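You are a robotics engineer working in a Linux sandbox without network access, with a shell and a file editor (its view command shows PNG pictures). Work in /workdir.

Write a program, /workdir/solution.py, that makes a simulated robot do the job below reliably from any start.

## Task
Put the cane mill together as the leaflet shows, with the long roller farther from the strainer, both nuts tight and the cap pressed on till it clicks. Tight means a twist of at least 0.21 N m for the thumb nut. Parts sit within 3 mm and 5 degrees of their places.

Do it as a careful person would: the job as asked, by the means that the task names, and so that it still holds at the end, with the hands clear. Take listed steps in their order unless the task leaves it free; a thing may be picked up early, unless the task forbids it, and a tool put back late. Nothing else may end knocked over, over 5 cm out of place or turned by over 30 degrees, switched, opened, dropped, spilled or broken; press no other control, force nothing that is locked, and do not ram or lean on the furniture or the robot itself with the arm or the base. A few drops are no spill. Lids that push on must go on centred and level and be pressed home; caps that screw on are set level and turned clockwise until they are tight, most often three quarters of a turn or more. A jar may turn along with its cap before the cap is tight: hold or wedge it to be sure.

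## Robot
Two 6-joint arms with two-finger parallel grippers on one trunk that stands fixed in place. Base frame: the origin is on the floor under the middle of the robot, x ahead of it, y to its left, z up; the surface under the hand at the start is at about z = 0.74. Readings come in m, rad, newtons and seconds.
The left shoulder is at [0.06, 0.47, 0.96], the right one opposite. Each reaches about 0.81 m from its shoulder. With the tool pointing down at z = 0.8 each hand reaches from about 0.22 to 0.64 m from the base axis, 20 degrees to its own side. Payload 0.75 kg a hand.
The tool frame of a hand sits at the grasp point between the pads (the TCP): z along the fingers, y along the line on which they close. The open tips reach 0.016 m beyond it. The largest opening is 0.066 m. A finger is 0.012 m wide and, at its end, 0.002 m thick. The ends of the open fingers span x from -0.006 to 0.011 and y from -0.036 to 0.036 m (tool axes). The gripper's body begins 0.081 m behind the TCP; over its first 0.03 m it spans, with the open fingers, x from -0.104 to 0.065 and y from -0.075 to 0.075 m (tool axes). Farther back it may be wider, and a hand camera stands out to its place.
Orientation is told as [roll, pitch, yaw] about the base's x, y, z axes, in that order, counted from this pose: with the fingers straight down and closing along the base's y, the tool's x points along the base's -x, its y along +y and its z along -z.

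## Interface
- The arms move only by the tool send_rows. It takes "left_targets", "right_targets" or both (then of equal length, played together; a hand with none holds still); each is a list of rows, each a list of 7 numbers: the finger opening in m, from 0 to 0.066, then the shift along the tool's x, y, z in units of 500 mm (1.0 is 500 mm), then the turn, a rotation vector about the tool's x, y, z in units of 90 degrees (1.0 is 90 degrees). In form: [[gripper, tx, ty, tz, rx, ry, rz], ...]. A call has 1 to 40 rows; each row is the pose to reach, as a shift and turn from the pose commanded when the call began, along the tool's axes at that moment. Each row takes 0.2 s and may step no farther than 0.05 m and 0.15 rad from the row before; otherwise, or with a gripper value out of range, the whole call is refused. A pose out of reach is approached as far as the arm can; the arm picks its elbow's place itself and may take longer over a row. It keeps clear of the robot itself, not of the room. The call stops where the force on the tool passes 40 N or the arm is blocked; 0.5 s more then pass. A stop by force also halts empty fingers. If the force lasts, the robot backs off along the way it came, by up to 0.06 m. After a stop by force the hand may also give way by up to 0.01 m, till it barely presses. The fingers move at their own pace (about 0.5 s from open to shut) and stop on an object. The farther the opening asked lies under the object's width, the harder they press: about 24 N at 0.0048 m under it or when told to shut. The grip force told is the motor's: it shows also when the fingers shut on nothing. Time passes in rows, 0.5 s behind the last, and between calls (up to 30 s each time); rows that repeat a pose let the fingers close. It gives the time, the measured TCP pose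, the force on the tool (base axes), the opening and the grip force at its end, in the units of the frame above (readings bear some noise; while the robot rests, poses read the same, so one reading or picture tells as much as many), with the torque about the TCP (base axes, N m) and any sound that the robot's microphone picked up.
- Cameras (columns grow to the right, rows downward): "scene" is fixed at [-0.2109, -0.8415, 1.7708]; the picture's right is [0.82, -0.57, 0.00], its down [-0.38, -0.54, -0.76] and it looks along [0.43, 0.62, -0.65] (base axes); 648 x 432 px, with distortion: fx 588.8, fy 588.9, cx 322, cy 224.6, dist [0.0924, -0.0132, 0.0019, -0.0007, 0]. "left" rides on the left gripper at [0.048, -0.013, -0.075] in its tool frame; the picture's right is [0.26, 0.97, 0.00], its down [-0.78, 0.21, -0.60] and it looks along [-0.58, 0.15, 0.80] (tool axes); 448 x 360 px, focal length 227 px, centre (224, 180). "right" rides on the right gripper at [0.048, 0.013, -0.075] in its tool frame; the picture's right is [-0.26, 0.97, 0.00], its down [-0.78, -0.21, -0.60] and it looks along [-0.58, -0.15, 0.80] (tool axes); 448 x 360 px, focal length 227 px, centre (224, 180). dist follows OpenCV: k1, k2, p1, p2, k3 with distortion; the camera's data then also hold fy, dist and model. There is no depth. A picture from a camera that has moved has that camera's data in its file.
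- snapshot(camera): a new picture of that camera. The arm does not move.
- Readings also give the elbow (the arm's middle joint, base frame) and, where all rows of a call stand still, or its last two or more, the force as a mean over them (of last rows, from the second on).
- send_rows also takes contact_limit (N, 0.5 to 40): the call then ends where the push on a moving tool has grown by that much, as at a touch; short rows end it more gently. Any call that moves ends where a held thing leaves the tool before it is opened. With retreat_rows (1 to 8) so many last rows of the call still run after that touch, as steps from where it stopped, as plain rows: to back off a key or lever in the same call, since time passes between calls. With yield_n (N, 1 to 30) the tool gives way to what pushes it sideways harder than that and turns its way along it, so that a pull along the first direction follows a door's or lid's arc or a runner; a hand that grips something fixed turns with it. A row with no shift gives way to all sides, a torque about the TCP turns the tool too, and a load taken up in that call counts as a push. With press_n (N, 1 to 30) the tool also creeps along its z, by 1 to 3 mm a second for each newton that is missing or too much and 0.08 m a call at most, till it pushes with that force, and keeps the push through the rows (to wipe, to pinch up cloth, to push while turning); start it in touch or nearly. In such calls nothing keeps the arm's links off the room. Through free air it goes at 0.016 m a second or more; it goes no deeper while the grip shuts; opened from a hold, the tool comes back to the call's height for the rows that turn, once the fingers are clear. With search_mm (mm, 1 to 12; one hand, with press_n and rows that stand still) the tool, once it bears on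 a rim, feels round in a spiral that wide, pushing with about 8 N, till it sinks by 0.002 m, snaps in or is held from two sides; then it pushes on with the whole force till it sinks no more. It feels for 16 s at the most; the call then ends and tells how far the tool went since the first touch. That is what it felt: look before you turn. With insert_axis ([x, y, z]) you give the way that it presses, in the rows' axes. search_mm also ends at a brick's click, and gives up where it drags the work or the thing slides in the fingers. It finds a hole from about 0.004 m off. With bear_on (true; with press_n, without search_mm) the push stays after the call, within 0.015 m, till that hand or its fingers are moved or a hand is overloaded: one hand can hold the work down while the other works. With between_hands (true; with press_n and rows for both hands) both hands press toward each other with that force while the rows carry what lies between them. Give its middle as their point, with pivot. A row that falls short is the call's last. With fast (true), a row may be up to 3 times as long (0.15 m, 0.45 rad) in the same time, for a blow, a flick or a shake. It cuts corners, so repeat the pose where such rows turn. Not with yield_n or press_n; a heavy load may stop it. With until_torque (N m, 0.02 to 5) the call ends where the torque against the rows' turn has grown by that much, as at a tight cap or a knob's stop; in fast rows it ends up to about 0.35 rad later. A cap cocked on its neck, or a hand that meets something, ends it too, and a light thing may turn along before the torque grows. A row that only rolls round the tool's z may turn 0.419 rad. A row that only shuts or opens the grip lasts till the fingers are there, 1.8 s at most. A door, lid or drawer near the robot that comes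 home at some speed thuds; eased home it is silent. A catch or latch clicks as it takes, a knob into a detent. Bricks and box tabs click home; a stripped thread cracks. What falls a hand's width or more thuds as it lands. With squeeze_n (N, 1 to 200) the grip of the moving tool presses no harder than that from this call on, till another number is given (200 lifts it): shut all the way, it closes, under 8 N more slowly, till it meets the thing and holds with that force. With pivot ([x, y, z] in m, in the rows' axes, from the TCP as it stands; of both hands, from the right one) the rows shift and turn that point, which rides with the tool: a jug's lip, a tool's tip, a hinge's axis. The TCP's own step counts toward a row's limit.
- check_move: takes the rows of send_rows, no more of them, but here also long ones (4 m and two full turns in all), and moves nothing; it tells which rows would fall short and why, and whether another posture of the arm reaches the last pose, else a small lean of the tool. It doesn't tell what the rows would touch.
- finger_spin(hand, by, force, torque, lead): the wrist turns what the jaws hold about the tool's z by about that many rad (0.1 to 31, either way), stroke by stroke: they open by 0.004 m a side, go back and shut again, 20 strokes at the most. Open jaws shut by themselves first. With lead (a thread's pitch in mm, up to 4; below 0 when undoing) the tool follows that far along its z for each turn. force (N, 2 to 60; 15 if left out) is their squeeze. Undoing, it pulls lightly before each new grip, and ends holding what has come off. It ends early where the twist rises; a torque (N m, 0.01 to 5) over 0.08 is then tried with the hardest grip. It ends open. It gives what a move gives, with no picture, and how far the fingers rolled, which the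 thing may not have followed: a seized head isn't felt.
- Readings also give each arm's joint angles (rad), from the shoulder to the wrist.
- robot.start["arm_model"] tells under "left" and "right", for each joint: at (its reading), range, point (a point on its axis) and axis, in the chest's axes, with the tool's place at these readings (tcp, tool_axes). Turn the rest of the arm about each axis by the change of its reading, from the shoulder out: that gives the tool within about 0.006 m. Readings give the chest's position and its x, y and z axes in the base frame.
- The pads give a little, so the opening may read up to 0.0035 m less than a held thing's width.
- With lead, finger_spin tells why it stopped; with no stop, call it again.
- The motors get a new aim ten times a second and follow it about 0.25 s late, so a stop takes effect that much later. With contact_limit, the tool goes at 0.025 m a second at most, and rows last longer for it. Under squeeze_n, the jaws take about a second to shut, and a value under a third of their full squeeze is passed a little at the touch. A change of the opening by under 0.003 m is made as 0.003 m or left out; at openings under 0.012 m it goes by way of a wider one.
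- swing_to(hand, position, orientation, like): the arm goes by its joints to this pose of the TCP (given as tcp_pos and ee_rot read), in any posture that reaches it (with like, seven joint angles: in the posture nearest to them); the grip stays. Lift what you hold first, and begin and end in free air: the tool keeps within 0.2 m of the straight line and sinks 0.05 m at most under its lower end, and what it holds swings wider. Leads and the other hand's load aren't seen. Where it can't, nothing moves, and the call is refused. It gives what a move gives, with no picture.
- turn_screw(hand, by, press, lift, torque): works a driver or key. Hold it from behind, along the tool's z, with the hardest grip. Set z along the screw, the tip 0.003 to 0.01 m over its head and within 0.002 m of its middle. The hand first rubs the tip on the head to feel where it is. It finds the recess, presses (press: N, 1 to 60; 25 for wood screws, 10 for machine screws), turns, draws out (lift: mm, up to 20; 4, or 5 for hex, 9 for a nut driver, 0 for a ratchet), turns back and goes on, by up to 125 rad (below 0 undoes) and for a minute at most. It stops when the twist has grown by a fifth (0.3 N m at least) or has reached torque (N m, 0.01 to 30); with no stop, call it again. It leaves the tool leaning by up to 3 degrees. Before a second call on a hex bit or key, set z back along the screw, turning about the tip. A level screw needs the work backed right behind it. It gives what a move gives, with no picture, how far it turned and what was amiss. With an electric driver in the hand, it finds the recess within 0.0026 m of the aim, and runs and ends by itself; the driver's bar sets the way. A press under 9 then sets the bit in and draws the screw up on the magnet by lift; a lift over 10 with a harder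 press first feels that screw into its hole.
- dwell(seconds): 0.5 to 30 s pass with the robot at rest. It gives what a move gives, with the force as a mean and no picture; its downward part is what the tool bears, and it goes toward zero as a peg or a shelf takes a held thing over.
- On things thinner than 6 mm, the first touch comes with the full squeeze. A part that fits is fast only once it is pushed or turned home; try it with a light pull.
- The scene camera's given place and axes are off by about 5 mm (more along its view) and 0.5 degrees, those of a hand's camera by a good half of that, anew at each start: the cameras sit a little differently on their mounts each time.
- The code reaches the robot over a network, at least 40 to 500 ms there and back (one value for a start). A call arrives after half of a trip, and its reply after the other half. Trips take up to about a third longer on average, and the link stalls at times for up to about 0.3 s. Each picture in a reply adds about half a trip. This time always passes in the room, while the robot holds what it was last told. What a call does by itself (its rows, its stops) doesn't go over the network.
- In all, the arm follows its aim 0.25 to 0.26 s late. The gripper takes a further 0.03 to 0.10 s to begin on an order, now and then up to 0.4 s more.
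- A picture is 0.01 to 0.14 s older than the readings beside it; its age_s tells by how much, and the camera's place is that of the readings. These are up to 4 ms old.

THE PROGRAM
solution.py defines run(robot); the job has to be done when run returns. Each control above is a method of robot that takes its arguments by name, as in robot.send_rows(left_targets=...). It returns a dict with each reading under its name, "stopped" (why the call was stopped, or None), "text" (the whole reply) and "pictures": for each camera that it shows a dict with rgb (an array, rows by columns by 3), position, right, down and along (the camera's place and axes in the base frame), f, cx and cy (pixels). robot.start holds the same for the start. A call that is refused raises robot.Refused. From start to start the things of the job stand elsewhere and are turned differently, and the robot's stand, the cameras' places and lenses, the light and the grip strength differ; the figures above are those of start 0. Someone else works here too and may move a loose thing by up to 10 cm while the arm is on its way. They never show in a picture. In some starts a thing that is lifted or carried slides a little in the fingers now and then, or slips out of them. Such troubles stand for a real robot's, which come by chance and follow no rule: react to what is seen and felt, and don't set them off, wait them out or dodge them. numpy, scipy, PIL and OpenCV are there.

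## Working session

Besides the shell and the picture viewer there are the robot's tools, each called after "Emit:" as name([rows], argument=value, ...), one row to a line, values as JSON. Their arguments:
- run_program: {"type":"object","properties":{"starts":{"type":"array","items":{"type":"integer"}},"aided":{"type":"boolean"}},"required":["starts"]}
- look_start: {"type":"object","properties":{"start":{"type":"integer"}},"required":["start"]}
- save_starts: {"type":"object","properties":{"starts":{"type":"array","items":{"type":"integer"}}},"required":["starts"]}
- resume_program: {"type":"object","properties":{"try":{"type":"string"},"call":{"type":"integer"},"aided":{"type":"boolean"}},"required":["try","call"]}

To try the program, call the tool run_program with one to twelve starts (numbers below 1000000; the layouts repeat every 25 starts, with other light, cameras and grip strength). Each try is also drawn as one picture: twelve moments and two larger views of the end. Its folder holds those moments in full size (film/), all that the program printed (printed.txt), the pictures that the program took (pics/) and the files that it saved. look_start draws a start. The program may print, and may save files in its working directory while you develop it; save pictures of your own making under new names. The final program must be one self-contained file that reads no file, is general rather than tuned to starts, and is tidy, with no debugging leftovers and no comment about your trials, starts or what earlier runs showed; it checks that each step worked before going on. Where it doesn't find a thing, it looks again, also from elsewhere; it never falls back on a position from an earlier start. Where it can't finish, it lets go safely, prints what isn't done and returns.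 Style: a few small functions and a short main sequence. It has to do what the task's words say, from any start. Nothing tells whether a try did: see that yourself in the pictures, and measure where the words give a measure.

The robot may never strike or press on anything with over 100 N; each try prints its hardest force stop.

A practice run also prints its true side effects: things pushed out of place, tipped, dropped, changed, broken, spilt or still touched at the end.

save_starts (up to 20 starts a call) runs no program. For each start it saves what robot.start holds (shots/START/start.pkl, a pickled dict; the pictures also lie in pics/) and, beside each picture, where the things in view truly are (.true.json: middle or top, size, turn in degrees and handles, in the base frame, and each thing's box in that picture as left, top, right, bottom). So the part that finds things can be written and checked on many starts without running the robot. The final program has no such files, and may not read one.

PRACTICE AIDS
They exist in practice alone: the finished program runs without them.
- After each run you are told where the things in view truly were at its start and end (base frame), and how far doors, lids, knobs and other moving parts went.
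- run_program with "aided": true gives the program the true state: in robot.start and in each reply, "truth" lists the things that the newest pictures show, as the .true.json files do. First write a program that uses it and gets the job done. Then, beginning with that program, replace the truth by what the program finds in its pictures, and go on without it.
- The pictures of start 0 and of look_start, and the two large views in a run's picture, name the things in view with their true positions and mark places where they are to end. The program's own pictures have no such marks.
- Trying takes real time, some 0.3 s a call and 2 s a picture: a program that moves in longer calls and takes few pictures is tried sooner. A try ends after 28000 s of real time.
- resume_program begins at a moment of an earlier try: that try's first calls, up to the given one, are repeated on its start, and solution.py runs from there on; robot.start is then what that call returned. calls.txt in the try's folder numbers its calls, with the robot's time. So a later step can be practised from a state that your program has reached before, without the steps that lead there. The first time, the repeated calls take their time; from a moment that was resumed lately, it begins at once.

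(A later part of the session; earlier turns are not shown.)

```bash
cd /workdir; cat src/a_geom.py src/b_shape.py src/c_parts.py src/d_fit.py
```

```text
import functools

import cv2
import numpy as np
from scipy.spatial.transform import Rotation


class Setback(Exception):
    """A step did not go as meant."""


# ---------------------------------------------------------------- poses
# Poses are 4 x 4 matrices; lengths are in metres unless a name or a comment says mm.

MM = 1e-3
TABLE_Z = 0.74
UP = np.array([0.0, 0.0, 1.0])
FINGERS_DOWN = np.diag([-1.0, 1.0, -1.0])


def rot(vector):
    return cv2.Rodrigues(np.asarray(vector, float))[0]


def about(axis, angles):
    """Rotations about the x, y or z axis."""
    R = np.tile(np.eye(3), np.shape(angles) + (1, 1))
    i, j = (axis + 1) % 3, (axis + 2) % 3
    R[..., i, i] = R[..., j, j] = np.cos(angles)
    R[..., j, i], R[..., i, j] = np.sin(angles), -np.sin(angles)
    return R


def rotvec(matrix):
    return Rotation.from_matrix(matrix[:3, :3]).as_rotvec()


def pose(position=(0, 0, 0), rotation=None, yaw=0.0):
    T = np.eye(4)
    T[:3, :3] = rot(UP * yaw) if rotation is None else rotation
    T[:3, 3] = position
    return T


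def inverse(T):
    return pose(-T[:3, :3].T @ T[:3, 3], T[:3, :3].T)


def apply(T, points):
    return np.asarray(points, float) @ T[:3, :3].T + T[:3, 3]


def moved(T, shift=(0, 0, 0), turn=(0, 0, 0)):
    """T shifted, and turned about its own origin, along the world's axes."""
    return pose(T[:3, 3] + shift, rot(turn) @ T[:3, :3])


def difference(A, B):
    """The shift and turn that bring pose B to pose A."""
    return np.r_[A[:3, 3] - B[:3, 3], rotvec(A[:3, :3] @ B[:3, :3].T)]


def raised(T, height):
    T = T.copy()
    T[..., 2, 3] += height
    return T


def aimed(heading, tilt):
    """The tool's axes when it leans by tilt toward the heading and its fingers close level."""
    return about(2, heading) @ about(1, -tilt) @ FINGERS_DOWN


def unit(v):
    return v / np.maximum(np.linalg.norm(v, axis=-1, keepdims=True), 1e-12)


def wrap(angle, period=2 * np.pi):
    return (angle + period / 2) % period - period / 2


def yaw_of(T):
    return np.arctan2(T[1, 0] - T[0, 1], T[0, 0] + T[1, 1])


def tilt_of(T):
    return np.arccos(np.clip(T[2, 2], -1, 1))


# ---------------------------------------------------------------- shapes

class Shape:
    """Edges, each with the normals of the two faces that meet there, and convex solids."""
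    PLANES = 14

    def __init__(self, edges=None, solids=None):
        self.edges = np.zeros((0, 4, 3)) if edges is None else edges
        self.solids = np.zeros((0, self.PLANES, 4)) if solids is None else solids

    def __add__(self, other):
        return Shape(np.r_[self.edges, other.edges], np.r_[self.solids, other.solids])

    def at(self, T):
        edges = self.edges @ T[:3, :3].T
        edges[:, :2] += T[:3, 3]
        return Shape(edges, self.solids @ inverse(T))

    def shifted(self, x=0, y=0, z=0):
        return self.at(pose(np.array([x, y, z]) * MM))

    def blind(self):
        """The same solids without edges: they hide things but are not looked for."""
        return Shape(solids=self.solids)


def polygon(n, phase=0.0):
    angles = phase + 2 * np.pi * np.arange(n) / n
    return np.c_[np.cos(angles), np.sin(angles)]


def rectangle(x0, x1, y0, y1):
    return np.array([[x0, y0], [x1, y0], [x1, y1], [x0, y1]], float)


def faces(outline, levels):
    rings = np.array([np.c_[outline * scale, np.full(len(outline), z)] for scale, z in levels]) * MM
    along = np.roll(rings, -1, 1) - rings
    return rings, unit(np.cross(along[:-1] + along[1:], rings[1:] - rings[:-1]))


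def loft(outline, levels, solid=True):
    """An outline (mm) drawn at each (scale, height), from the bottom up."""
    rings, sides = faces(outline, levels)
    lid = np.tile(UP, (1, len(outline), 1))
    normals = np.r_[-lid, sides, lid]
    around = np.stack([rings, np.roll(rings, -1, 1), normals[:-1], normals[1:]], 2)
    upward = np.stack([rings[:-1], rings[1:], np.roll(sides, 1, 1), sides], 2)
    shape = Shape(np.r_[around.reshape(-1, 4, 3), upward.reshape(-1, 4, 3)])
    if solid:
        rings, sides = faces(outline[::max(1, len(outline) // 12)], levels)
        for low, high, side in zip(rings[:-1], rings[1:], sides):
            if high[0, 2] > low[0, 2]:
                planes = np.r_[np.c_[side, -np.sum(side * low, 1)], [[0, 0, -1, low[0, 2]], [0, 0, 1, -high[0, 2]]]]
                shape += Shape(solids=np.resize(planes, (1, Shape.PLANES, 4)))
    return shape


def turned(*levels):
    """A body of revolution from (radius, height) pairs."""
    return loft(polygon(36), levels)


def block(x0, x1, y0, y1, z0, z1):
    return loft(rectangle(x0, x1, y0, y1), [(1, z0), (1, z1)])


def mouth(outline, z):
    """The rim of a hole in a face that looks up."""
    ring = np.c_[outline, np.full(len(outline), z)] * MM
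    up = np.tile(UP, (len(ring), 1))
    return Shape(np.stack([ring, np.roll(ring, -1, 0), up, -up], 1))


def bore(radius, z):
    return mouth(polygon(24) * radius, z)


def hidden(solids, eye, points, margin=0.0007):
    """Whether a solid stands between the eye and each point."""
    covered = np.zeros(len(points), bool)
    rays = (points - eye).astype(np.float32)
    end = 1 - margin / np.linalg.norm(rays, axis=1)
    for planes in solids.astype(np.float32):
        gap = (planes[:, :3] @ eye.astype(np.float32) + planes[:, 3] + 0.0002)[:, None]
        rate = planes[:, :3] @ rays.T
        with np.errstate(divide="ignore", invalid="ignore"):
            t = -gap / rate
        enter = np.where(rate < 0, t, 0).max(0)
        leave = np.minimum(np.where(rate >= 0, t, 1).min(0), end)
        covered |= enter < leave
    return covered


# ---------------------------------------------------------------- the mill and its parts (mm)

def square(half):
    return rectangle(-half, half, -half, half)


def star(n, radii, phases):
    angles = (np.arange(n)[:, None] + phases) * 2 * np.pi / n
    return np.c_[(radii * np.cos(angles)).ravel(), (radii * np.sin(angles)).ravel()]


def pair(shape, y):
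    return shape.shifted(y=y) + shape.shifted(y=-y)


def toward_robot(shape, y, z):
    return shape.at(pose([0, y * MM, z * MM], rot([0, -np.pi / 2, 0])))


def roller_shape(square_end):
    return (turned((7, 0), (7, 17), (23, 17), (23, 79), (7.3, 79), (7.3, 105.5))
            + loft(square(5.3), [(1, 105.5), (1, square_end)]))


SEAT_Y, POST_Y = 27.1, 92.4
BASE = (block(-75, 58, -114.8, 114.8, 0, 34.1) + block(-75, 58, -114.8, 114.8, 34.1, 39.3).blind()
        + loft(rectangle(-75, 58, -114.8, 114.8), [(1, 34.1), (1, 44.7)], solid=False)
        + (block(-75, -73, -114.8, 114.8, 39.3, 44.7) + block(56, 58, -114.8, 114.8, 39.3, 44.7)
           + pair(block(-75, 58, -1, 1, 39.3, 44.7), 113.8)).blind()
        + bore(16.9, 39.3).shifted(-46.5, -72.4) + toward_robot(turned((4.8, 75), (4.8, 97)), -72.4, 25.3)
        + pair(turned((19.1, 39.3), (19.1, 53.8)) + bore(13.4, 53.8), SEAT_Y)
        + pair(turned((2.8, 39.3), (2.8, 52.3), (1.4, 54.3)).shifted(-51.1), SEAT_Y)
        + pair(turned((8.9, 39.3), (8.9, 132.4), (3.8, 132.4), (3.8, 156.5), (2.8, 157.5)), POST_Y))
SHAPES = {
    "bush": turned((10, 0), (11.5, 2), (11.5, 12), (15, 12), (15, 19)) + bore(8.7, 19),
    "strainer": (turned((13.3, 0), (16, 12), (20.4, 12), (20.4, 14.6)) + bore(14.7, 14.6)
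                 + turned((6, 26.2), (6, 39), (5, 40))),
    "long roller": roller_shape(143.6) + turned((2.4, 143.6), (2.4, 155)),
    "short roller": roller_shape(127.5),
    "guide": (block(-12.9, 16.9, -37, 37, 0, 2.5) + block(13.2, 16.9, -25.9, 25.9, 2.5, 80) + pair(bore(3.5, 2.5), SEAT_Y)
              + toward_robot(turned((16.6, -13.2), (20.3, 2.8)), 0, 54.6)),
    "bridge": block(-24, 24, -110, 110, 0, 10) + pair(bore(11.8, 10), SEAT_Y) + pair(bore(4.2, 10), POST_Y),
    "nut": (loft(star(10, [14.5, 15.2], [0, 0.5]), [(1, 5.5), (1, 16)], solid=False)
            + turned((14.5, 0), (14.5, 16)).blind() + bore(4.3, 16)),
    "gear": (loft(star(12, [21.3, 30.2, 30.2, 21.3], [-0.32, -0.094, 0.094, 0.32]), [(1, 0), (1, 9.5)], solid=False)
             + turned((22, 0), (22, 9.5)).blind() + turned((13, 9.5), (13, 22)) + mouth(square(5.7), 22)),
    "crank": (turned((13.3, 0), (13.3, 15.6)) + mouth(square(5.7), 15.6) + block(12, 114.5, -8.4, 8.4, 0, 7)
              + turned((8.7, 7), (10.7, 11), (10.7, 50.5), (7, 58)).shifted(108.3)),
    "cap": turned((12, 0), (12, 16.5)),
}


# ---------------------------------------------------------------- fitting shapes to pictures

class View:
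    """A picture, the pose of its camera and what is known to block its sight."""

    def __init__(self, picture, camera, mask=None):
        self.rgb, self.camera = picture["rgb"], camera
        self.focal = np.array([picture["f"], picture.get("fy", picture["f"])])
        self.centre = np.array([picture["cx"], picture["cy"]]) - 0.5
        if "dist" in picture:
            K = np.array([[self.focal[0], 0, self.centre[0]], [0, self.focal[1], self.centre[1]], [0, 0, 1]])
            self.rgb = cv2.undistort(self.rgb, K, np.asarray(picture["dist"], float))
        self.mask = np.zeros(self.rgb.shape[:2], bool) if mask is None else mask
        smooth = cv2.GaussianBlur(self.rgb.astype(np.float32), (0, 0), 0.7)
        colour = smooth @ np.array([[0.33, 0.8, 0.4], [0.34, -0.8, 0.4], [0.33, 0, -0.8]], np.float32)
        gain = 1 / (25 + 0.5 * cv2.GaussianBlur(colour[..., 0], (0, 0), 6))[..., None]
        self.slopes = [cv2.Sobel(colour, -1, dx, 1 - dx, scale=1 / 8) * gain for dx in (1, 0)]

    @property
    def eye(self):
        return self.camera[:3, 3]

    def project(self, points):
        local = (points - self.eye) @ self.camera[:3, :3]
        depth = np.maximum(local[..., 2:], 1e-3)
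        return local[..., :2] / depth * self.focal + self.centre

    def cast(self, pixels, height):
        """Where the rays through these pixels meet a level plane."""
        flat = (np.asarray(pixels, float) - self.centre) / self.focal
        rays = np.concatenate([flat, np.ones_like(flat[..., :1])], -1) @ self.camera[:3, :3].T
        return self.eye + rays * ((height - self.eye[2]) / np.minimum(rays[..., 2:], -1e-3))

    def shows(self, pixels, border=2):
        size = np.array(self.mask.shape[::-1])
        index = np.clip(np.rint(pixels), 0, size - 1).astype(int)
        return np.all((pixels >= border) & (pixels < size - 1 - border), -1) & ~self.mask[index[..., 1], index[..., 0]]

    def contrast(self, pixels, normals):
        """The strength of an edge across the normals, at rows of pixels."""
        pixels = pixels.astype(np.float32)
        dx, dy = (cv2.remap(s, pixels[..., 0], pixels[..., 1], cv2.INTER_LINEAR) for s in self.slopes)
        across = np.linalg.norm(dx * normals[:, None, :1] + dy * normals[:, None, 1:], axis=-1)
        along = np.linalg.norm(dy * normals[:, None, :1] - dx * normals[:, None, 1:], axis=-1)
        return np.maximum(across - 0.6 * along, 0)


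def outline(shape, view, others=None, spacing=3.0):
    """Points on the edges that the camera can see, their normals in the picture and their edges' numbers."""
    a, b, first, second = shape.edges.transpose(1, 0, 2)
    sight = view.eye - (a + b) / 2
    front = [np.sum(n * sight, 1) > 0 for n in (first, second)]
    sharp = np.sum(first * second, 1) < 0.75
    ahead = np.maximum((a - view.eye) @ view.camera[:3, 2], (b - view.eye) @ view.camera[:3, 2]) > 0.03
    drawn = np.flatnonzero(ahead & ((front[0] != front[1]) | (sharp & front[0])))
    lengths = np.minimum(np.linalg.norm(view.project(b[drawn]) - view.project(a[drawn]), axis=1), 600)
    ends = np.cumsum(lengths)
    marks = np.arange(spacing / 2, ends[-1] if len(ends) else 0, spacing)
    which = np.searchsorted(ends, marks)
    edge = drawn[which]
    points = b[edge] + (a[edge] - b[edge]) * ((ends[which] - marks) / lengths[which])[:, None]
    keep = view.shows(view.project(points)) & ((points - view.eye) @ view.camera[:3, 2] > 0.03)
    points, edge = points[keep], edge[keep]
    keep = ~hidden(shape.solids if others is None else np.r_[shape.solids, others.solids], view.eye, points)
    points, edge = points[keep], edge[keep]
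    step = unit(view.project(points + 1e-4 * unit(b[edge] - a[edge])) - view.project(points))
    return points, step[:, ::-1] * [1, -1], edge


def edge_peaks(view, pixels, normals, reach):
    """The places and strengths of the edges along each normal."""
    steps = np.arange(-reach - 1, reach + 1.1, 0.5)
    rows = pixels[:, None] + normals[:, None] * steps[:, None]
    strength = view.contrast(rows, normals)
    left, mid, right = strength[:, :-2], strength[:, 1:-1], strength[:, 2:]
    peak = (mid > left) & (mid >= right) & (mid > 0.012) & view.shows(rows[:, 1:-1], 1)
    places = steps[1:-1] + 0.25 * (left - right) / np.minimum(left - 2 * mid + right, -1e-9)
    return np.where(peak, places, 0), np.where(peak, mid / (mid + 0.04), 0)


def best_shift(view, pixels, normals, reach):
    """The shift in the picture that lays an outline best on its edges."""
    pick = slice(None, None, max(1, len(pixels) // 160))
    steps = np.arange(-reach, reach + 0.1, 1.5)
    shifts = np.stack(np.meshgrid(steps, steps), -1).reshape(-1, 2)
    strength = view.contrast(pixels[pick, None] + shifts, normals[pick])
    score = np.mean(strength / (strength + 0.05), 0)
    return shifts[np.argmax(score * (1 - 0.1 * np.sum(shifts ** 2, 1) / reach ** 2))]


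def pixel_jacobian(view, points, origin):
    """How the points' pixels move with a shift and a turn about the origin."""
    local = (points - view.eye) @ view.camera[:3, :3]
    axes = view.camera[:3, :3].T
    shift = (axes[:2] - (local[:, :2] / local[:, 2:])[..., None] * axes[2]) * (view.focal / local[:, 2:])[..., None]
    return np.concatenate([shift, np.cross((points - origin)[:, None], shift)], -1)


def fit(shape, guess, views, doubt, others=None, search=0, reaches=(5, 3, 2)):
    """The pose near the guess at which a shape's edges lie on those in the views.

    doubt holds the guess's standard errors (shift, turn), or their covariance. Also gives the
    share of the outline that was found and the number of outline points in sight.
    """
    doubt = np.asarray(doubt, float)
    prior = np.linalg.inv(doubt if doubt.ndim == 2 else np.diag(doubt ** 2))
    T, found, count = guess, 0.0, 0
    for reach in reaches:
        rows = []
        for view in views:
            points, normals, _ = outline(shape.at(T), view, others)
            if len(points) >= 8:
                pixels = view.project(points)
                shift = best_shift(view, pixels, normals, search) if search else np.zeros(2)
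                places, weights = edge_peaks(view, pixels + shift, normals, reach)
                J = np.einsum("ni,nij->nj", normals, pixel_jacobian(view, points, T[:3, 3]))
                rows.append((J, places + (normals @ shift)[:, None], weights, normals @ shift))
        if not rows:
            return T, 0.0, 0
        J, places, weights, expected = (np.concatenate(column) for column in zip(*rows))
        index, offset = np.arange(len(J)), difference(guess, T)
        for width in np.geomspace(0.7 * reach, max(0.2 * reach, 0.7), 6):
            likely = weights * np.exp(-0.5 * ((places - expected[:, None]) / width) ** 2)
            best = likely.argmax(1)
            weighted = J.T * likely[index, best] * 0.5
            step = np.linalg.solve(weighted @ J + prior, weighted @ places[index, best] + prior @ offset)
            expected = J @ step
        T, search = moved(T, step[:3], step[3:]), 0
        found, count = np.mean(np.max(weights * (np.abs(places - expected[:, None]) < 1.0), 1)), len(J)
    return T, found, count
```

```bash
cd /workdir; cat src/e_kin.py src/e_room.py src/f_arm.py
```

```text
# ---------------------------------------------------------------- an arm's geometry

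JOINTS = [0, 1, 3, 4, 5, 6]
JOINT_AXES = np.array([UP, [0, 1, 0], [0, 1, 0], UP, [0, 1, 0], UP])


def camera_pose(picture):
    axes = np.array([picture["right"], picture["down"], picture["along"]]).T
    return pose(picture["position"], Rotation.from_matrix(axes).as_matrix())


class Linkage:
    """An arm's links, with the errors of its joint readings and of its camera's mount.

    Angles are counted from the arm standing straight up, the same way round for both arms.
    """

    def __init__(self, start, side):
        model = start["arm_model"][side]
        self.side = side
        axes, points = unit(np.array(model["axis"])[JOINTS]), np.array(model["point"])[JOINTS]
        T, upright, directions = np.eye(4), [], []
        for axis, point, angle in zip(axes, points, np.array(model["at"])[JOINTS]):
            upright.append(apply(T, point))
            directions.append(T[:3, :3] @ axis)
            T = T @ pose(point, rot(-angle * axis)) @ pose(-point)
        self.signs = np.sign(np.sum(directions * JOINT_AXES, 1))
        self.limits = np.sort(np.array(model["range"])[JOINTS] * self.signs[:, None], 1)
        self.shoulder = upright[1] + start["chest position"]
        self.upper = (upright[2] - upright[1]) * [1, 0, 1]
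        self.fore = upright[4][2] - upright[2][2]
        self.hand = apply(T, model["tcp"])[2] - upright[4][2]
        self.given_mount = inverse(self.forward(self.angles(start))) @ camera_pose(start["pictures"][side])
        self.mount = self.given_mount
        self.errors = np.zeros(10)

    def angles(self, reply):
        return np.array(reply[self.side + "_joint angles"])[JOINTS] * self.signs

    def frames(self, q):
        T, out = np.eye(4), []
        for link, axis, angle in zip((self.shoulder, 0 * UP, self.upper, self.fore * UP, 0 * UP, 0 * UP), JOINT_AXES, q):
            T = T @ pose(link, rot(axis * angle))
            out.append(T)
        return out + [T @ pose(self.hand * UP)]

    def forward(self, q):
        return self.frames(q)[-1]

    def backward(self, T):
        """The angles, elbow up and wrist bent down, for one tool pose or many; NaN out of reach."""
        x, y, z = np.moveaxis(T[..., :3, 3] - self.hand * T[..., :3, 2] - self.shoulder, -1, 0)
        span, upper = np.sqrt(x * x + y * y + z * z), np.linalg.norm(self.upper)
        cosine = (span ** 2 - upper ** 2 - self.fore ** 2) / (2 * upper * self.fore)
        bend, offset = np.arccos(np.where(abs(cosine) < 1, cosine, np.nan)), np.arctan2(self.upper[0], self.upper[2])
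        waist = np.arctan2(y, x)
        lift = np.arccos(z / span) - np.arctan2(self.fore * np.sin(bend), upper + self.fore * np.cos(bend))
        R = np.swapaxes(about(2, waist) @ about(1, lift + bend), -1, -2) @ T[..., :3, :3]
        return np.stack([waist, lift - offset, bend + offset, np.arctan2(R[..., 1, 2], R[..., 0, 2]),
                         np.arccos(np.clip(R[..., 2, 2], -1, 1)), np.arctan2(R[..., 2, 1], -R[..., 2, 0])], -1)

    def ease(self, q):
        """How far a posture is from the joints' ends and from a straight elbow or wrist: 1 is far, 0 is there."""
        ends = np.minimum(q - self.limits[:, 0], self.limits[:, 1] - q).min(-1)
        return np.nan_to_num(np.minimum.reduce([(ends - 0.1) / 0.2, (q[..., 2] - 0.36) / 0.5, (q[..., 4] - 0.12) / 0.35]), nan=-1)

    def loads(self, q):
        """The lever (m) of the hand's weight about each joint."""
        frames = self.frames(q)
        weight = apply(frames[-1], [0, 0, -0.1])
        return np.array([-np.cross(F[:3, :3] @ axis, weight - F[:3, 3])[2] for F, axis in zip(frames, JOINT_AXES)])

    def misreading(self, q, errors=None):
        errors = self.errors if errors is None else errors
        return errors[:6] + np.r_[0, errors[6:], 0] * self.loads(q)

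    def true_pose(self, q, errors=None):
        return self.forward(q + self.misreading(q, errors))

    def readings_for(self, T):
        """What the joints read when the tool is truly at T."""
        q = self.backward(T)
        if np.isnan(q).any():
            raise Setback("a pose is out of reach")
        return q - self.misreading(q - self.errors[:6])


# ---------------------------------------------------------------- the gripper and the room around it (mm)

FINGER = np.array([[16, -1.2, 8.8, 0, 1.4], [0, -7.5, 12.2, 1, 8.5], [-20, -15, 16.5, 3, 18],
                   [-32, -20, 20, 4.5, 23], [-44, -25, 29, 6, 28], [-70, -22, 22, 6, 28]])


def box_points(low, high, spacing, radius):
    axes = [np.linspace(a, b, int(np.ceil((b - a) / spacing)) + 1) for a, b in zip(low, high)]
    points = np.stack(np.meshgrid(*axes), -1).reshape(-1, 3)
    points = points[np.any((points == low) | (points == high), 1)]
    return np.c_[points, np.full(len(points), radius)]


def finger_balls(z, spacing, radius):
    _, x0, x1, y0, y1 = (np.interp(-z, -FINGER[:, 0], column) for column in FINGER.T)
    balls = box_points([x0, y0, z], [x1, y1, z], spacing, radius)
    return balls[(balls[:, 0] == x0) | (balls[:, 0] == x1) | (balls[:, 1] == y0) | (balls[:, 1] == y1)]


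FINGER_BALLS = np.concatenate([finger_balls(z, 6, 0) for z in (11, 5, -1, -8)]
                              + [finger_balls(z, 10, 1.5) for z in (-16, -24, -32, -40, -48, -58)]) * MM
BODY_BALLS = np.concatenate([
    box_points([-15, -70, -94], [17, 70, -76], 14, 9), box_points([-98, -13, -120], [-30, 13, -95], 14, 13),
    box_points([30, -3, -80], [40, 3, -78], 10, 6), box_points([49, -14, -82], [57, 14, -77], 9, 11),
    [[0, 0, z, 38] for z in range(-110, -211, -20)]]) * MM


def gripper_balls(opening):
    """Balls (x, y, z, radius) that cover the gripper but for the very tips."""
    finger = FINGER_BALLS + [0, opening / 2, 0, 0]
    return np.r_[finger, finger * [1, -1, 1, 1], BODY_BALLS]


def finger_mask(view, opening):
    mask = np.zeros(view.mask.shape, np.uint8)
    corners = FINGER[:, [[1, 3, 0], [1, 4, 0], [2, 3, 0], [2, 4, 0]]] * MM + [0, opening / 2, 0]
    for side in (1, -1):
        pixels = np.rint(view.project(corners * [1, side, 1])).astype(np.int32)
        for low, high in zip(pixels, pixels[1:]):
            cv2.fillConvexPoly(mask, cv2.convexHull(np.r_[low, high]), 1)
    return cv2.dilate(mask, np.ones((5, 5), np.uint8)) > 0


def edge_points(shape, count=1):
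    a, b = shape.edges[:, :1], shape.edges[:, 1:2]
    return (a + (b - a) * (np.arange(count) / count)[:, None]).reshape(-1, 3)


class Terrain:
    """The heights of what stands on the table. A way that is free at its foot is free all the way up."""
    CELL, CORNER, SIZE = 0.0015, np.array([0.0, -0.8]), np.array([660, 1066])
    RINGS = np.array([0, 1, 2, 3, 4, 6, 8, 11, 15, 20, 26, 33, 42])

    def __init__(self, shapes):
        heights = np.full(self.SIZE, TABLE_Z, np.float32)
        for shape in shapes:
            self.stamp(heights, shape)
        layers = []
        for ring in range(self.RINGS[-1] + 1):
            if ring in self.RINGS:
                layers.append(heights)
            heights = cv2.dilate(heights, cv2.getStructuringElement(cv2.MORPH_RECT if ring % 2 else cv2.MORPH_CROSS, (3, 3)))
        self.layers = np.stack(layers, -1)

    def cells(self, points):
        return np.clip(np.rint((points[..., :2] - self.CORNER) / self.CELL), 0, self.SIZE - 1).astype(int)

    def stamp(self, heights, shape):
        points = edge_points(shape, 6)
        cells = self.cells(points)
        np.maximum.at(heights, tuple(cells.T), points[:, 2])
        (i0, j0), (i1, j1) = cells.min(0), cells.max(0) + 1
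        grid = np.stack(np.mgrid[i0:i1, j0:j1], -1) * self.CELL + self.CORNER
        for planes in shape.solids:
            slope = np.where(abs(planes[:, 2]) < 1e-6, 1e-6, planes[:, 2])
            levels = (self.CELL / 2 - grid @ planes[:, :2].T - planes[:, 3]) / slope
            top, bottom = levels[..., slope > 0].min(-1), levels[..., slope < 0].max(-1)
            heights[i0:i1, j0:j1] = np.maximum(heights[i0:i1, j0:j1], np.where(top > bottom, top - self.CELL / 2, 0))

    def clearance(self, tools, balls):
        """The least gap (m) between the terrain and the balls, for each tool pose."""
        points = np.einsum("nij,bj->nbi", tools[:, :3, :3], balls[:, :3], optimize=True) + tools[:, None, :3, 3]
        cells = self.cells(points)
        above = points[..., 2:].astype(np.float32) - self.layers[cells[..., 0], cells[..., 1]]
        beside = (np.r_[0, self.RINGS[:-1] + 0.5] * self.CELL).astype(np.float32)
        gaps = np.sqrt((np.maximum(above, 0) ** 2 + beside ** 2).min(-1)) + np.minimum(above[..., 0], 0)
        return (gaps - balls[:, 3]).min(-1)

# ---------------------------------------------------------------- moving an arm

OPEN = 0.066
ROW_SHIFT, ROW_TURN, MOST_ROWS = 0.049, 0.147, 40


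class Arm(Linkage):
    """Moves the tool to true poses, allowing for the slack that friction leaves in each joint."""

    def __init__(self, robot, side):
        super().__init__(robot.start, side)
        self.robot, self.opening = robot, OPEN
        self.read(robot.start)
        self.heading, self.wanted, self.aim = np.zeros(6), self.q, self.q

    def read(self, reply):
        self.reply, self.q = reply, self.angles(reply)
        self.width = reply[self.side + "_gripper_width"]

    @property
    def tool(self):
        return self.true_pose(self.q)

    def slack(self, q, heading):
        """How far the joints stay from their aim while they turn this way."""
        lever = self.loads(q)
        middle = np.array([0, 0.044 * lever[1], 0.018 * lever[2], 0, 0.001, 0])
        return middle - 0.85 * heading * np.array([0.0035, 0.002 + 0.042 * lever[1], 0.009, 0.0045, 0.005, 0.0055])

    def steps(self, start, end, pace):
        """Joint angles from start to end, no more than a part of a row's length apart."""
        gap = difference(self.forward(end), self.forward(start))
        count = max(np.linalg.norm(gap[:3]) / ROW_SHIFT, np.linalg.norm(gap[3:]) / ROW_TURN, *np.abs(end - start) / 0.2) / pace
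        count = int(count) + 1
        while True:
            angles = np.linspace(start, end, count + 1)
            poses = [self.forward(q) for q in angles]
            gaps = np.array([difference(a, b) for a, b in zip(poses, poses[1:])]).reshape(-1, 2, 3)
            if np.all(np.linalg.norm(gaps, axis=2) < [ROW_SHIFT, ROW_TURN]):
                return list(angles[1:])
            count += 1

    def send(self, aims, openings, **options):
        origin = inverse(self.forward(self.aim))
        shifts = [origin @ self.forward(aim) for aim in aims]
        rows = [[opening, *T[:3, 3] / 0.5, *rotvec(T) / (np.pi / 2)] for opening, T in zip(openings, shifts)]
        self.read(self.robot.send_rows(**{self.side + "_targets": np.array(rows, float).tolist()}, **options))
        self.aim, self.opening = aims[-1], openings[-1]
        return self.reply["stopped"]

    def follow(self, path, opening=None, pace=0.8, free=True, **options):
        """Goes through joint readings. In free air, the readings at the end correct the aim."""
        aims, opening = [self.aim], self.opening if opening is None else opening
        for q in path:
            turn = q - self.wanted
            self.heading = np.where(np.abs(turn) > 0.0005, np.sign(turn), self.heading)
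            taut = self.wanted - self.slack(self.wanted, self.heading)
            if np.abs(taut - aims[-1]).max() > 0.012:
                aims += self.steps(aims[-1], taut, 1.0)
            aims += self.steps(aims[-1], q - self.slack(q, self.heading), pace)
            self.wanted = q
        for first in range(1, len(aims), MOST_ROWS):
            batch = aims[first:first + MOST_ROWS]
            stopped = self.send(batch, [opening] * len(batch), **options)
            if stopped:
                self.heading = np.zeros(6)
                break
        if free or stopped:
            self.wanted, self.aim = self.q, self.q - self.slack(self.q, self.heading)
        return stopped

    def grip(self, opening, rows=3):
        self.send([self.aim] * rows, [opening] * rows)

    def look(self):
        return self.view(self.robot.snapshot(camera=self.side)["pictures"][self.side])

    def view(self, picture):
        told = self.backward(camera_pose(picture) @ inverse(self.given_mount))
        q = (told + self.q) / 2 if np.abs(told - self.q).max() < 0.05 else self.q
        view = View(picture, self.mount)
        view.mask = finger_mask(view, self.width)
        view.q, view.camera = q, self.true_pose(q) @ self.mount
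        return view
```

```bash
cd /workdir; cat src/g_plan.py src/h_calib.py dev/rec.py dev/world.py dev/cell0.py dev/x6.py
```

```text
# ---------------------------------------------------------------- choosing grasps

HEADINGS = 24
PAD = np.array([3.5, 0, 11]) * MM
LOW_TILTS, ALL_TILTS = (-30, -15, 0, 10, 20, 28, 35, 41), (-30, -15, 0, 10, 20, 28, 35, 41, 50, 60, 70, 80, 90)


class Grip:
    """A way to hold a part: where the fingertips end on it and its width there (mm), from which sides and how steeply."""

    def __init__(self, tips, width, sides=range(HEADINGS), tilts=LOW_TILTS, cost=0.0):
        self.width, self.opening = width * MM, min(OPEN, (width + 12) * MM)
        tilt, heading = np.meshgrid(np.radians(tilts), np.array(sides) * 2 * np.pi / HEADINGS)
        self.tilts, self.tools = tilt.ravel(), np.tile(np.eye(4), (tilt.size, 1, 1))
        self.tools[:, :3, :3] = aimed(heading.ravel(), self.tilts)
        self.tools[:, :3, 3] = np.array(tips) * MM - self.tools[:, :3, :3] @ PAD
        self.tools = raised(self.tools, 0.005 * (np.cos(self.tilts) + np.abs(np.sin(self.tilts))))
        self.costs = cost + 0.2 * np.abs(self.tilts - 0.2)


ENDS, FLANKS = (6, 18), (0, 12)
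ROLLER_GRIPS = [Grip((0, 0, 60), 46, tilts=ALL_TILTS), Grip((0, 0, 86), 14.6, tilts=ALL_TILTS, cost=0.15)]
GRIPS = {
    "bush": [Grip((0, 0, 12), 30)],
    "strainer": [Grip((0, 0, 27), 12, tilts=ALL_TILTS)],
    "long roller": ROLLER_GRIPS,
    "short roller": ROLLER_GRIPS,
    "guide": [Grip((15, 0, 66), 52, FLANKS, ALL_TILTS), Grip((15, 0, 72.5), 4, ENDS, ALL_TILTS, cost=0.2)],
    "bridge": [Grip((0, y, 1.5), 48, ENDS, cost=abs(y) / 150) for y in (0, -20, 20, -45, 45)],
    "nut": [Grip((0, 0, 5), 30)],
    "gear": [Grip((0, 0, 11), 26)],
    "crank": [Grip((0, 0, 4), 26.6)],
    "cap": [Grip((0, 0, 4), 24)],
}
SYMMETRY = {"guide": 1, "bridge": 2, "gear": 4, "crank": 4}
RISE = {"bush": 20, "strainer": 22, "long roller": 26, "short roller": 26, "guide": 23, "bridge": 72,
        "nut": 22, "gear": 58, "crank": 36, "cap": 20}


def turns_of(kind, T):
    """The poses in which a part fits as well as in T."""
    count = SYMMETRY.get(kind, HEADINGS)
    return [T @ pose(yaw=2 * np.pi * k / count) for k in range(count)]


def merits(arm, terrain, tools, opening, rise):
    """How well the arm reaches each tool pose from above and keeps clear there: 1 is well, under 0 not at all."""
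    merit = np.minimum(np.minimum(arm.ease(arm.backward(tools)), arm.ease(arm.backward(raised(tools, rise))) + 0.15), 1)
    near = np.flatnonzero(merit > 0)
    if len(near):
        merit[near] = np.minimum(merit[near], (terrain.clearance(tools[near], gripper_balls(opening)) - 0.001) / 0.008)
    return merit


@functools.cache
def fitting(kind, grip):
    """Which of a grip's tool poses keep clear of the part itself."""
    T = pose([0.5, 0, TABLE_Z + 0.2])
    return Terrain([SHAPES[kind].at(T)]).clearance(T @ grip.tools, gripper_balls(grip.opening)) > 0.002


class Plan:
    def __init__(self, score, arm, grip, tool, goal):
        self.score, self.arm, self.grip, self.tool, self.goal = score, arm, grip, tool, goal


def grasp_merits(arm, terrain, kind, grip, poses, rise):
    """The merit of each of a grip's tool poses (columns) with the part in each of these poses (rows)."""
    tools = (np.array(poses)[:, None] @ grip.tools).reshape(-1, 4, 4)
    _, first, back = np.unique(np.round(tools[:, :3].reshape(-1, 12) + 1.23e-6, 4), axis=0, return_index=True, return_inverse=True)
    merit = merits(arm, terrain, tools[first], grip.opening, rise)[back].reshape(len(poses), -1)
    return np.where(fitting(kind, grip), merit, -1)


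def plan_carry(arms, terrain, kind, start, goals, rise):
    """The best arm and grasp for taking a part from its start straight to one of the goals."""
    best = Plan(-1, None, None, None, None)
    for arm in arms:
        for grip in GRIPS[kind]:
            here = grasp_merits(arm, terrain, kind, grip, [start], 0.03)[0]
            if here.max() > 0:
                there = grasp_merits(arm, terrain, kind, grip, goals, rise)
                worst = np.minimum(here, there)
                scores = np.where(worst > 0, worst + 0.1 * (here + there) + 0.3 * np.exp(-grip.costs / 0.3) * np.minimum(1, 2 * worst), -1)
                g, k = np.unravel_index(scores.argmax(), scores.shape)
                if scores[g, k] > best.score:
                    best = Plan(scores[g, k], arm, grip, grip.tools[k], goals[g])
                    best.info = here[k], there[g, k], np.degrees(grip.tilts[k])
    return best


# ---------------------------------------------------------------- learning the arms' errors

ERROR_SPREAD = np.r_[np.full(6, 0.04), np.full(4, 0.02)]
SIGHTING_SPREAD = np.array([0.0007] * 3 + [0.004] * 3)
MILL_MIDDLE = pose([0, 0, 0.06])


def finger_edges(opening):
    lines = np.array([[[8.6, 0.2, 16], [-1.2, 0.15, 16]], [[8.6, 1.2, 16], [14.9, 14.9, -15]],
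                      [[-1.2, 0.15, 16], [-15.5, 4, -25]]]) * MM + [0, opening / 2, 0]
    lines = np.r_[lines, lines * [1, -1, 1]]
    return Shape(np.concatenate([lines, np.tile([UP, -UP], (len(lines), 1, 1))], 1))


def find_mount(arm, pictures):
    """Places the hand's camera by where it sees the open fingers."""
    views = [View(picture, arm.given_mount) for picture in pictures]
    T, found, _ = fit(finger_edges(OPEN), np.eye(4), views, [0.003] * 3 + [0.004] * 3, search=16, reaches=(8, 6, 4, 2))
    if found > 0.3:
        arm.mount = inverse(T) @ arm.given_mount


def calibrate(arms, sightings, mill):
    """Sets the arms' errors so that their sightings (arm, readings, mill in the camera's frame) agree on the mill's pose."""
    prior = 1 / np.r_[ERROR_SPREAD, ERROR_SPREAD, 0.05, 0.05, 0.05] ** 2
    for tolerance in np.geomspace(60, 3, 7):
        H, g = np.diag(prior), -prior * np.r_[arms[0].errors, arms[1].errors, 0, 0, 0]
        for arm, q, seen in sightings:
            frames = arm.frames(q + arm.misreading(q))
            T = frames[-1] @ arm.mount @ seen @ MILL_MIDDLE
            axes = np.array([F[:3, :3] @ axis for F, axis in zip(frames, JOINT_AXES)])
            joints = np.c_[np.cross(axes, T[:3, 3] - np.array(frames)[:6, :3, 3]), axes].T
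            J, first = np.zeros((6, 23)), 10 * arms.index(arm)
            J[:, first:first + 10] = np.c_[joints, (joints * arm.loads(q))[:, 1:5]]
            J[[0, 1, 5], [20, 21, 22]] = -1
            J, gap = J / SIGHTING_SPREAD[:, None], difference(mill @ MILL_MIDDLE, T) / SIGHTING_SPREAD
            weight = 1 / (1 + gap @ gap / tolerance ** 2)
            H, g = H + weight * J.T @ J, g + weight * J.T @ gap
        step = np.linalg.solve(H, g)
        arms[0].errors, arms[1].errors = arms[0].errors + step[:10], arms[1].errors + step[10:20]
        mill = moved(mill, [*step[20:22], 0], UP * step[22])
    return mill
import pickle, time, traceback, os
np.set_printoptions(precision=1, suppress=True, linewidth=200)
class Recorder:
    def __init__(s, robot):
        s.robot, s.start, s.Refused = robot, robot.start, robot.Refused
        s.log = [('start', {}, s.slim(robot.start))]; s.truth = robot.start.get('truth', []); s.last = robot.start
    def slim(s, r):
        d = {a: b for a, b in r.items() if a != 'pictures'}
        d['pictures'] = {c: {a: b for a, b in p.items() if a != 'rgb'} for c, p in r['pictures'].items()}
        return d
    def __getattr__(s, n):
        def call(**k):
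            r = getattr(s.robot, n)(**k)
            s.log.append((n, k, s.slim(r))); s.truth = r.get('truth', s.truth)
            if 'left_tcp_pos' in r: s.last = r
            return r
        return call
    def save(s): pickle.dump(s.log, open('log.pkl', 'wb'))
def run(robot):
    r = Recorder(robot); t = time.time()
    try: experiment(r)
    except Exception: traceback.print_exc()
    r.save(); print('calls', len(r.log), 'real s', round(time.time() - t))
NAMES={'bronze bush':'bush','juice strainer':'strainer','feed guide':'guide','long roller':'long roller','short roller':'short roller','mill gear':'gear','mill bridge':'bridge','mill crank':'crank','thumb nut':'nut','shaft cap':'cap'}
MIDDLE={'bush':(0,0,9.5),'strainer':(0,0,20),'guide':(2,0,40),'long roller':(0,0,77.5),'short roller':(0,0,63.7),'gear':(0,0,11),'bridge':(0,0,5),'crank':(52.5,0,29),'nut':(0,0,8),'cap':(0,0,8.5)}
def from_truth(T):
    parts=[];mill=None;others=[]
    for t in T:
        c=np.array(t['centre']); a=np.radians(t['yaw']); k=NAMES.get(t['name'])
        if 'base' in t['name']: mill=pose([c[0]+.018,c[1],TABLE_Z])
        elif k is None:
            s=np.array(t['size'])*500; others.append(block(-s[0],s[0],-s[1],s[1],-s[2],s[2]).at(pose(c,yaw=a)))
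        else:
            R=rot(UP*(a+(np.pi/2 if k in('guide','bridge') else 0)))
            P=pose(c-R@np.array(MIDDLE[k])*MM,R)
            if t.get('tilt',0)<3: P[2,3]=TABLE_Z if abs(P[2,3]-TABLE_Z)<.003 else P[2,3]
            parts.append([k,P,t])
    return mill,parts,others
STEPS=[('bush',0,SEAT_Y,41.8),('bush',0,-SEAT_Y,41.8),('strainer',-46.5,-72.4,27.3),('long roller',0,SEAT_Y,44),('short roller',0,-SEAT_Y,44),('guide',-51.1,0,39.3),('bridge',0,0,132.4),
 ('bush',0,SEAT_Y,130.4),('bush',0,-SEAT_Y,130.4),('nut',0,POST_Y,142.4),('nut',0,-POST_Y,142.4),('gear',0,SEAT_Y,149.4),('gear',0,-SEAT_Y,149.4),('crank',0,SEAT_Y,171.4),('cap',0,SEAT_Y,187)]
def P(*a): print(len(ROBOT.log), *a)
def mm(d): return np.round(np.asarray(d) * 1e3, 1)
class Part:
    def __init__(self, kind, T): self.kind, self.pose, self.placed = kind, T, False
    @property
    def shape(self): return SHAPES[self.kind].at(self.pose)
def azimuth(arm, p): return np.arctan2(p[1] - arm.shoulder[1], p[0] - arm.shoulder[0])
def viewpoint(arm, target, distance, R):
    ray = unit(np.array([0, -0.3, 1]))
    return pose(target - R @ (arm.mount[:3, 3] + arm.mount[:3, :3] @ ray * distance), R)
class Cell:
    def __init__(s, robot):
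        s.robot = robot; s.arms = [Arm(robot, h) for h in ('left', 'right')]; s.load = {a: None for a in s.arms}; s.data = []
    def terrain(s, without=None):
        return Terrain([BASE.at(s.mill)] + s.others + [p.shape for p in s.parts if p is not without])
    def assembly(s):
        return sum((SHAPES[p.kind].at(inverse(s.mill) @ p.pose) for p in s.parts if p.placed), BASE)
    def travel(s, arm, T, terrain, load=None, opening=None):
        goal = arm.readings_for(T); balls = gripper_balls(arm.width if opening is None else opening)
        if load is not None:
            pts = edge_points(load, 1); pts = pts[::max(1, len(pts) // 200)]; balls = np.r_[balls, np.c_[pts, np.full(len(pts), 0.002)]]
        def cost(a, b):
            tools = np.array([arm.true_pose(q) for q in np.linspace(a, b, 2 + int(np.abs(a - b).max() / 0.06))])
            return np.sum(np.maximum(0.04 - terrain.clearance(tools, balls), 0) ** 2) * 1e4 + np.abs(a - b)[:3].max()
        up = np.array([0, -1.0, 0, 0, 0, 0]); lifts = (0, 0.1, 0.22, 0.4)
        first = [cost(arm.q, arm.q + a * up) for a in lifts]; last = [cost(goal + a * up, goal) for a in lifts]
        _, a, b = min((first[i] + last[j] + cost(arm.q + a * up, goal + b * up), a, b) for i, a in enumerate(lifts) for j, b in enumerate(lifts))
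        st = arm.follow(([arm.q + a * up] if a else []) + ([goal + b * up] if b else []) + [goal], opening)
        if st: P('travel stopped', st); raise Setback('blocked')
    def glide(s, arm, T, opening=None, **k):
        A = arm.tool; d = difference(T, A); n = 1 + int(max(np.linalg.norm(d[:3]) / 0.02, np.linalg.norm(d[3:]) / 0.1))
        st = arm.follow([arm.readings_for(moved(A, d[:3] * t, d[3:] * t)) for t in np.arange(1, n + 1) / n], opening, **k)
        if st: P('glide stopped', st)
        return st
    def home(s, arm):
        s.travel(arm, pose([0.3, arm.shoulder[1] * 0.95, 1.08], aimed(0, 0.2)), s.terrain(), opening=OPEN)
    def learn(s):
        views = []; ter = s.terrain(); target = apply(s.mill, [0, 0, 0.05])
        for arm in s.arms: s.home(arm)
        for arm in s.arms:
            pics = []
            for dist, head, tilt, spin in ((.42, 0, .3, 0), (.3, .7, .25, .5), (.27, 0, .3, 1.0), (.26, 0, .45, 0), (.27, 0, .3, -1.0), (.3, -.7, .25, -.5), (.36, 0, .6, 0)):
                for extra in (0, .1, .2, .3, .4):
                    T = viewpoint(arm, target, dist, aimed(azimuth(arm, target) + head, tilt + extra) @ rot(UP * spin))
                    T = raised(T, max(0, .97 - T[2, 3]))
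                    if arm.ease(arm.backward(T)) > .4: break
                else: P('no view'); continue
                s.travel(arm, T, ter); pics.append((s.robot.snapshot(camera=arm.side)['pictures'][arm.side], arm.q, arm.width))
            find_mount(arm, [p for p, _, _ in pics]); q = arm.q
            for p, arm.q, _ in pics: views.append((arm, arm.view(p)))
            arm.q = q; s.home(arm)
        for rd in range(3):
            S = []; F = []
            for arm, v in views:
                v.camera = arm.true_pose(v.q) @ arm.mount
                if rd == 0:
                    tries = [fit(BASE, moved(s.mill, turn=v.camera[:3, 2] * a), [v], [.015] * 3 + [.04] * 3, search=28, reaches=(8, 6, 4, 2)) for a in (-.06, 0, .06)]
                    T, f, c = max(tries, key=lambda t: t[1])
                else: T, f, c = fit(BASE, s.mill, [v], [.005] * 3 + [.015] * 3, reaches=(5, 3, 2))
                S.append((arm, v.q, inverse(v.camera) @ T)); F.append(f)
            s.mill = calibrate(s.arms, S, s.mill)
        r = np.array([difference(a.true_pose(q) @ a.mount @ z @ MILL_MIDDLE, s.mill @ MILL_MIDDLE) for a, q, z in S])
        P('mill', mm(s.mill[:2, 3]), mm(yaw_of(s.mill)), 'res', mm(r.std(0)), 'found', np.round(np.array(F) * 100))
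        for a in s.arms: P(a.side, mm(a.errors), mm(difference(a.mount, a.given_mount)))
        s.sightings = S
    def note(s, what, arm, v, kind, T, f):
        s.data.append(dict(what=what, call=len(s.robot.log), side=arm.side, q=v.q, camera=v.camera, mount=arm.mount, errors=arm.errors, width=arm.width, kind=kind, T=T, f=f))
    def see(s, arm, part, doubt, search):
        v = arm.look(); oth = sum((p.shape for p in s.parts if p is not part and np.linalg.norm(p.pose[:3, 3] - part.pose[:3, 3]) < .2), BASE.at(s.mill))
        T, f, c = fit(SHAPES[part.kind], part.pose, [v], doubt, oth, search=search, reaches=(6, 4, 3, 2))
        P(' see', part.kind, mm(difference(T, part.pose)), 'f %.2f' % f, c); s.note('table', arm, v, part.kind, T, f); part.pose = T
    def take(s, part, plan):
        arm = plan.arm; R = part.pose[:3, :3]; tool0 = part.pose @ plan.tool
        def tool():
            T = pose(part.pose[:3, 3], R if part.kind not in SYMMETRY else rot(UP * yaw_of(part.pose @ inverse(pose(rotation=R)))) @ R)
            return T @ plan.tool
        top = edge_points(part.shape)[:, 2].max(); h = max(.045, top + .03 - tool0[2, 3])
        while arm.ease(arm.backward(raised(tool0, h))) < .1 and h > .03: h -= .01
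        s.travel(arm, raised(tool0, h), s.terrain(), opening=OPEN)
        s.see(arm, part, [.01, .01, .004, .008, .008, .08], 30)
        if s.glide(arm, raised(tool(), .012), plan.grip.opening): raise Setback('hit')
        s.see(arm, part, [.003, .003, .003, .008, .008, .03], 6)
        if s.glide(arm, tool()): raise Setback('hit')
        e = difference(arm.tool, tool()); arm.grip(0, 4); held = inverse(arm.tool) @ part.pose
        P(' grasp err', mm(e), 'width', mm(arm.width), 'force', arm.reply[arm.side + '_gripper_force'])
        s.glide(arm, raised(arm.tool, .03))
        s.held = held; s.held_views = []; s.in_hand(arm, part, arm.look(), [.002, .0015, .002, .02, .04, .02])
    def in_hand(s, arm, part, v, doubt):
        cam = v.camera; v.camera = arm.mount
        T, f, c = fit(SHAPES[part.kind], s.held, [v], doubt, search=5, reaches=(4, 3, 2))
        P(' hand', mm(difference(T, s.held)), 'f %.2f' % f, c, 'w', mm(arm.width)); s.note('hand', arm, v, part.kind, T, f); v.camera = cam; s.held = T
    def truth(s, part, near):
        T = [t for t in s.robot.truth if NAMES.get(t['name']) == part.kind]
        if T:
            t = min(T, key=lambda t: np.linalg.norm(t['centre'] - near[:3, 3])); P('  TRUTH', t['centre'], t['yaw'], t.get('tilt'), t['foot_top_z'])
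    def hover(s, part, plan, rise):
        arm = plan.arm; local = inverse(s.mill) @ plan.goal; mill = s.mill; ter = s.terrain(part); asm = s.assembly()
        def tool(h):
            G = mill @ local
            if part.kind not in SYMMETRY: G = G @ pose(yaw=yaw_of(inverse(G) @ plan.goal @ plan.tool @ s.held))
            return raised(G @ inverse(s.held), h)
        h = rise + .03
        while arm.ease(arm.backward(tool(h))) < .1 and h > rise: h -= .01
        s.travel(arm, tool(h), ter, SHAPES[part.kind].at(s.held))
        for i, h in enumerate((rise + .006, rise, rise - .002, rise - .003)):
            s.glide(arm, tool(h))
            v = arm.look(); s.in_hand(arm, part, v, [.001, .001, .001, .01, .02, .01])
            cam = arm.true_pose(v.q)
            T, f, c = fit(asm, mill, [v], [.003] * 3 + [.008] * 3, SHAPES[part.kind].at(cam @ s.held), search=5 if i == 0 else 0, reaches=(4, 3, 2))
            s.note('mill', arm, v, 'base', T, f); mill = arm.tool @ inverse(cam) @ T
            e = difference(arm.tool @ s.held, tool(0) @ s.held); P(' mill', mm(difference(T, s.mill)), 'f %.2f' % f, c, 'ERR', mm(e))
            if i and np.linalg.norm(e[:2]) < .0008: break
        return tool
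    def press(s, arm, rows=30, **k):
        t0 = arm.reply['time_s']; arm.send([arm.aim] * rows, [arm.opening] * rows, insert_axis=(arm.tool[:3, :3].T @ -UP).tolist(), **k)
        r = arm.reply
        P(' press', k, 'dt %.1f' % (r['time_s'] - t0), r[arm.side + '_wrist_force'], 'w', mm(arm.width), [l for l in r['text'].split('\n') if not l.startswith(('left', 'right', 'truth', 'chest', 'time', 'stops so'))])
        arm.heading = np.sign(arm.readings_for(raised(arm.tool, -.002)) - arm.readings_for(arm.tool)); arm.wanted = arm.q; arm.aim = arm.q - arm.slack(arm.q, arm.heading)
    def put(s, part, plan, rise):
        arm = plan.arm; tool = s.hover(part, plan, rise)
        s.press(arm, press_n=10, search_mm=4)
        P(' after', mm(difference(arm.tool @ s.held, tool(0) @ s.held)))
        v = arm.look(); s.in_hand(arm, part, v, [.002, .001, .002, .02, .05, .02]); s.truth(part, plan.goal)
        s.press(arm, 6, press_n=1)
        part.pose = s.mill @ inverse(s.mill) @ tool(0) @ s.held; part.pose[:3, 3] = plan.goal[:3, 3]
        arm.grip(plan.grip.opening - .002); s.glide(arm, raised(arm.tool, .045))
        v = arm.look(); T, f, c = fit(s.assembly(), s.mill, [v], [.003] * 3 + [.008] * 3, part.shape, search=5, reaches=(4, 3, 2)); G = T @ inverse(s.mill) @ part.pose
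        T2, f2, c2 = fit(SHAPES[part.kind], G, [v], [.001, .001, .004, .02, .02, .1], s.assembly().at(T), search=6); s.note('placed', arm, v, part.kind, T2, f2)
        P(' placed', mm(difference(T2, G)), 'f %.2f %.2f' % (f, f2)); s.truth(part, plan.goal); part.placed = True
        part.pose = part.pose @ pose(yaw=yaw_of(inverse(G) @ T2))
def save_state(c, name):
    pickle.dump(dict(data=c.data, mill=c.mill, sightings=[(a.side, q, z) for a, q, z in c.sightings]), open(name, 'wb'))
def experiment(robot):
    global ROBOT; ROBOT = robot
    c = Cell(robot); c.mill, parts, c.others = from_truth(robot.start['truth']); c.parts = [Part(k, T) for k, T, _ in parts]
    c.others.append(block(-36, 36, -85, 85, 0, 24).at(c.mill @ pose([.06, .275, 0])))
    c.learn(); last = None
    try:
        for k, x, y, z in STEPS[:9]:
            G = c.mill @ pose(np.array([x, y, z]) * MM); rise = (RISE[k] if not (k == 'bush' and z > 100) else 78 if y > 0 else 50) * MM
            plan, part = max(((plan_carry(c.arms, c.terrain(p), k, p.pose, turns_of(k, G), rise), p) for p in c.parts if p.kind == k and not p.placed), key=lambda t: t[0].score)
            P('=====', k, plan.arm.side, plan.info, 'w', plan.grip.width)
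            if last and last is not plan.arm: c.home(last)
            last = plan.arm
            c.take(part, plan); c.put(part, plan, rise)
    finally: save_state(c, 'state.pkl')
```

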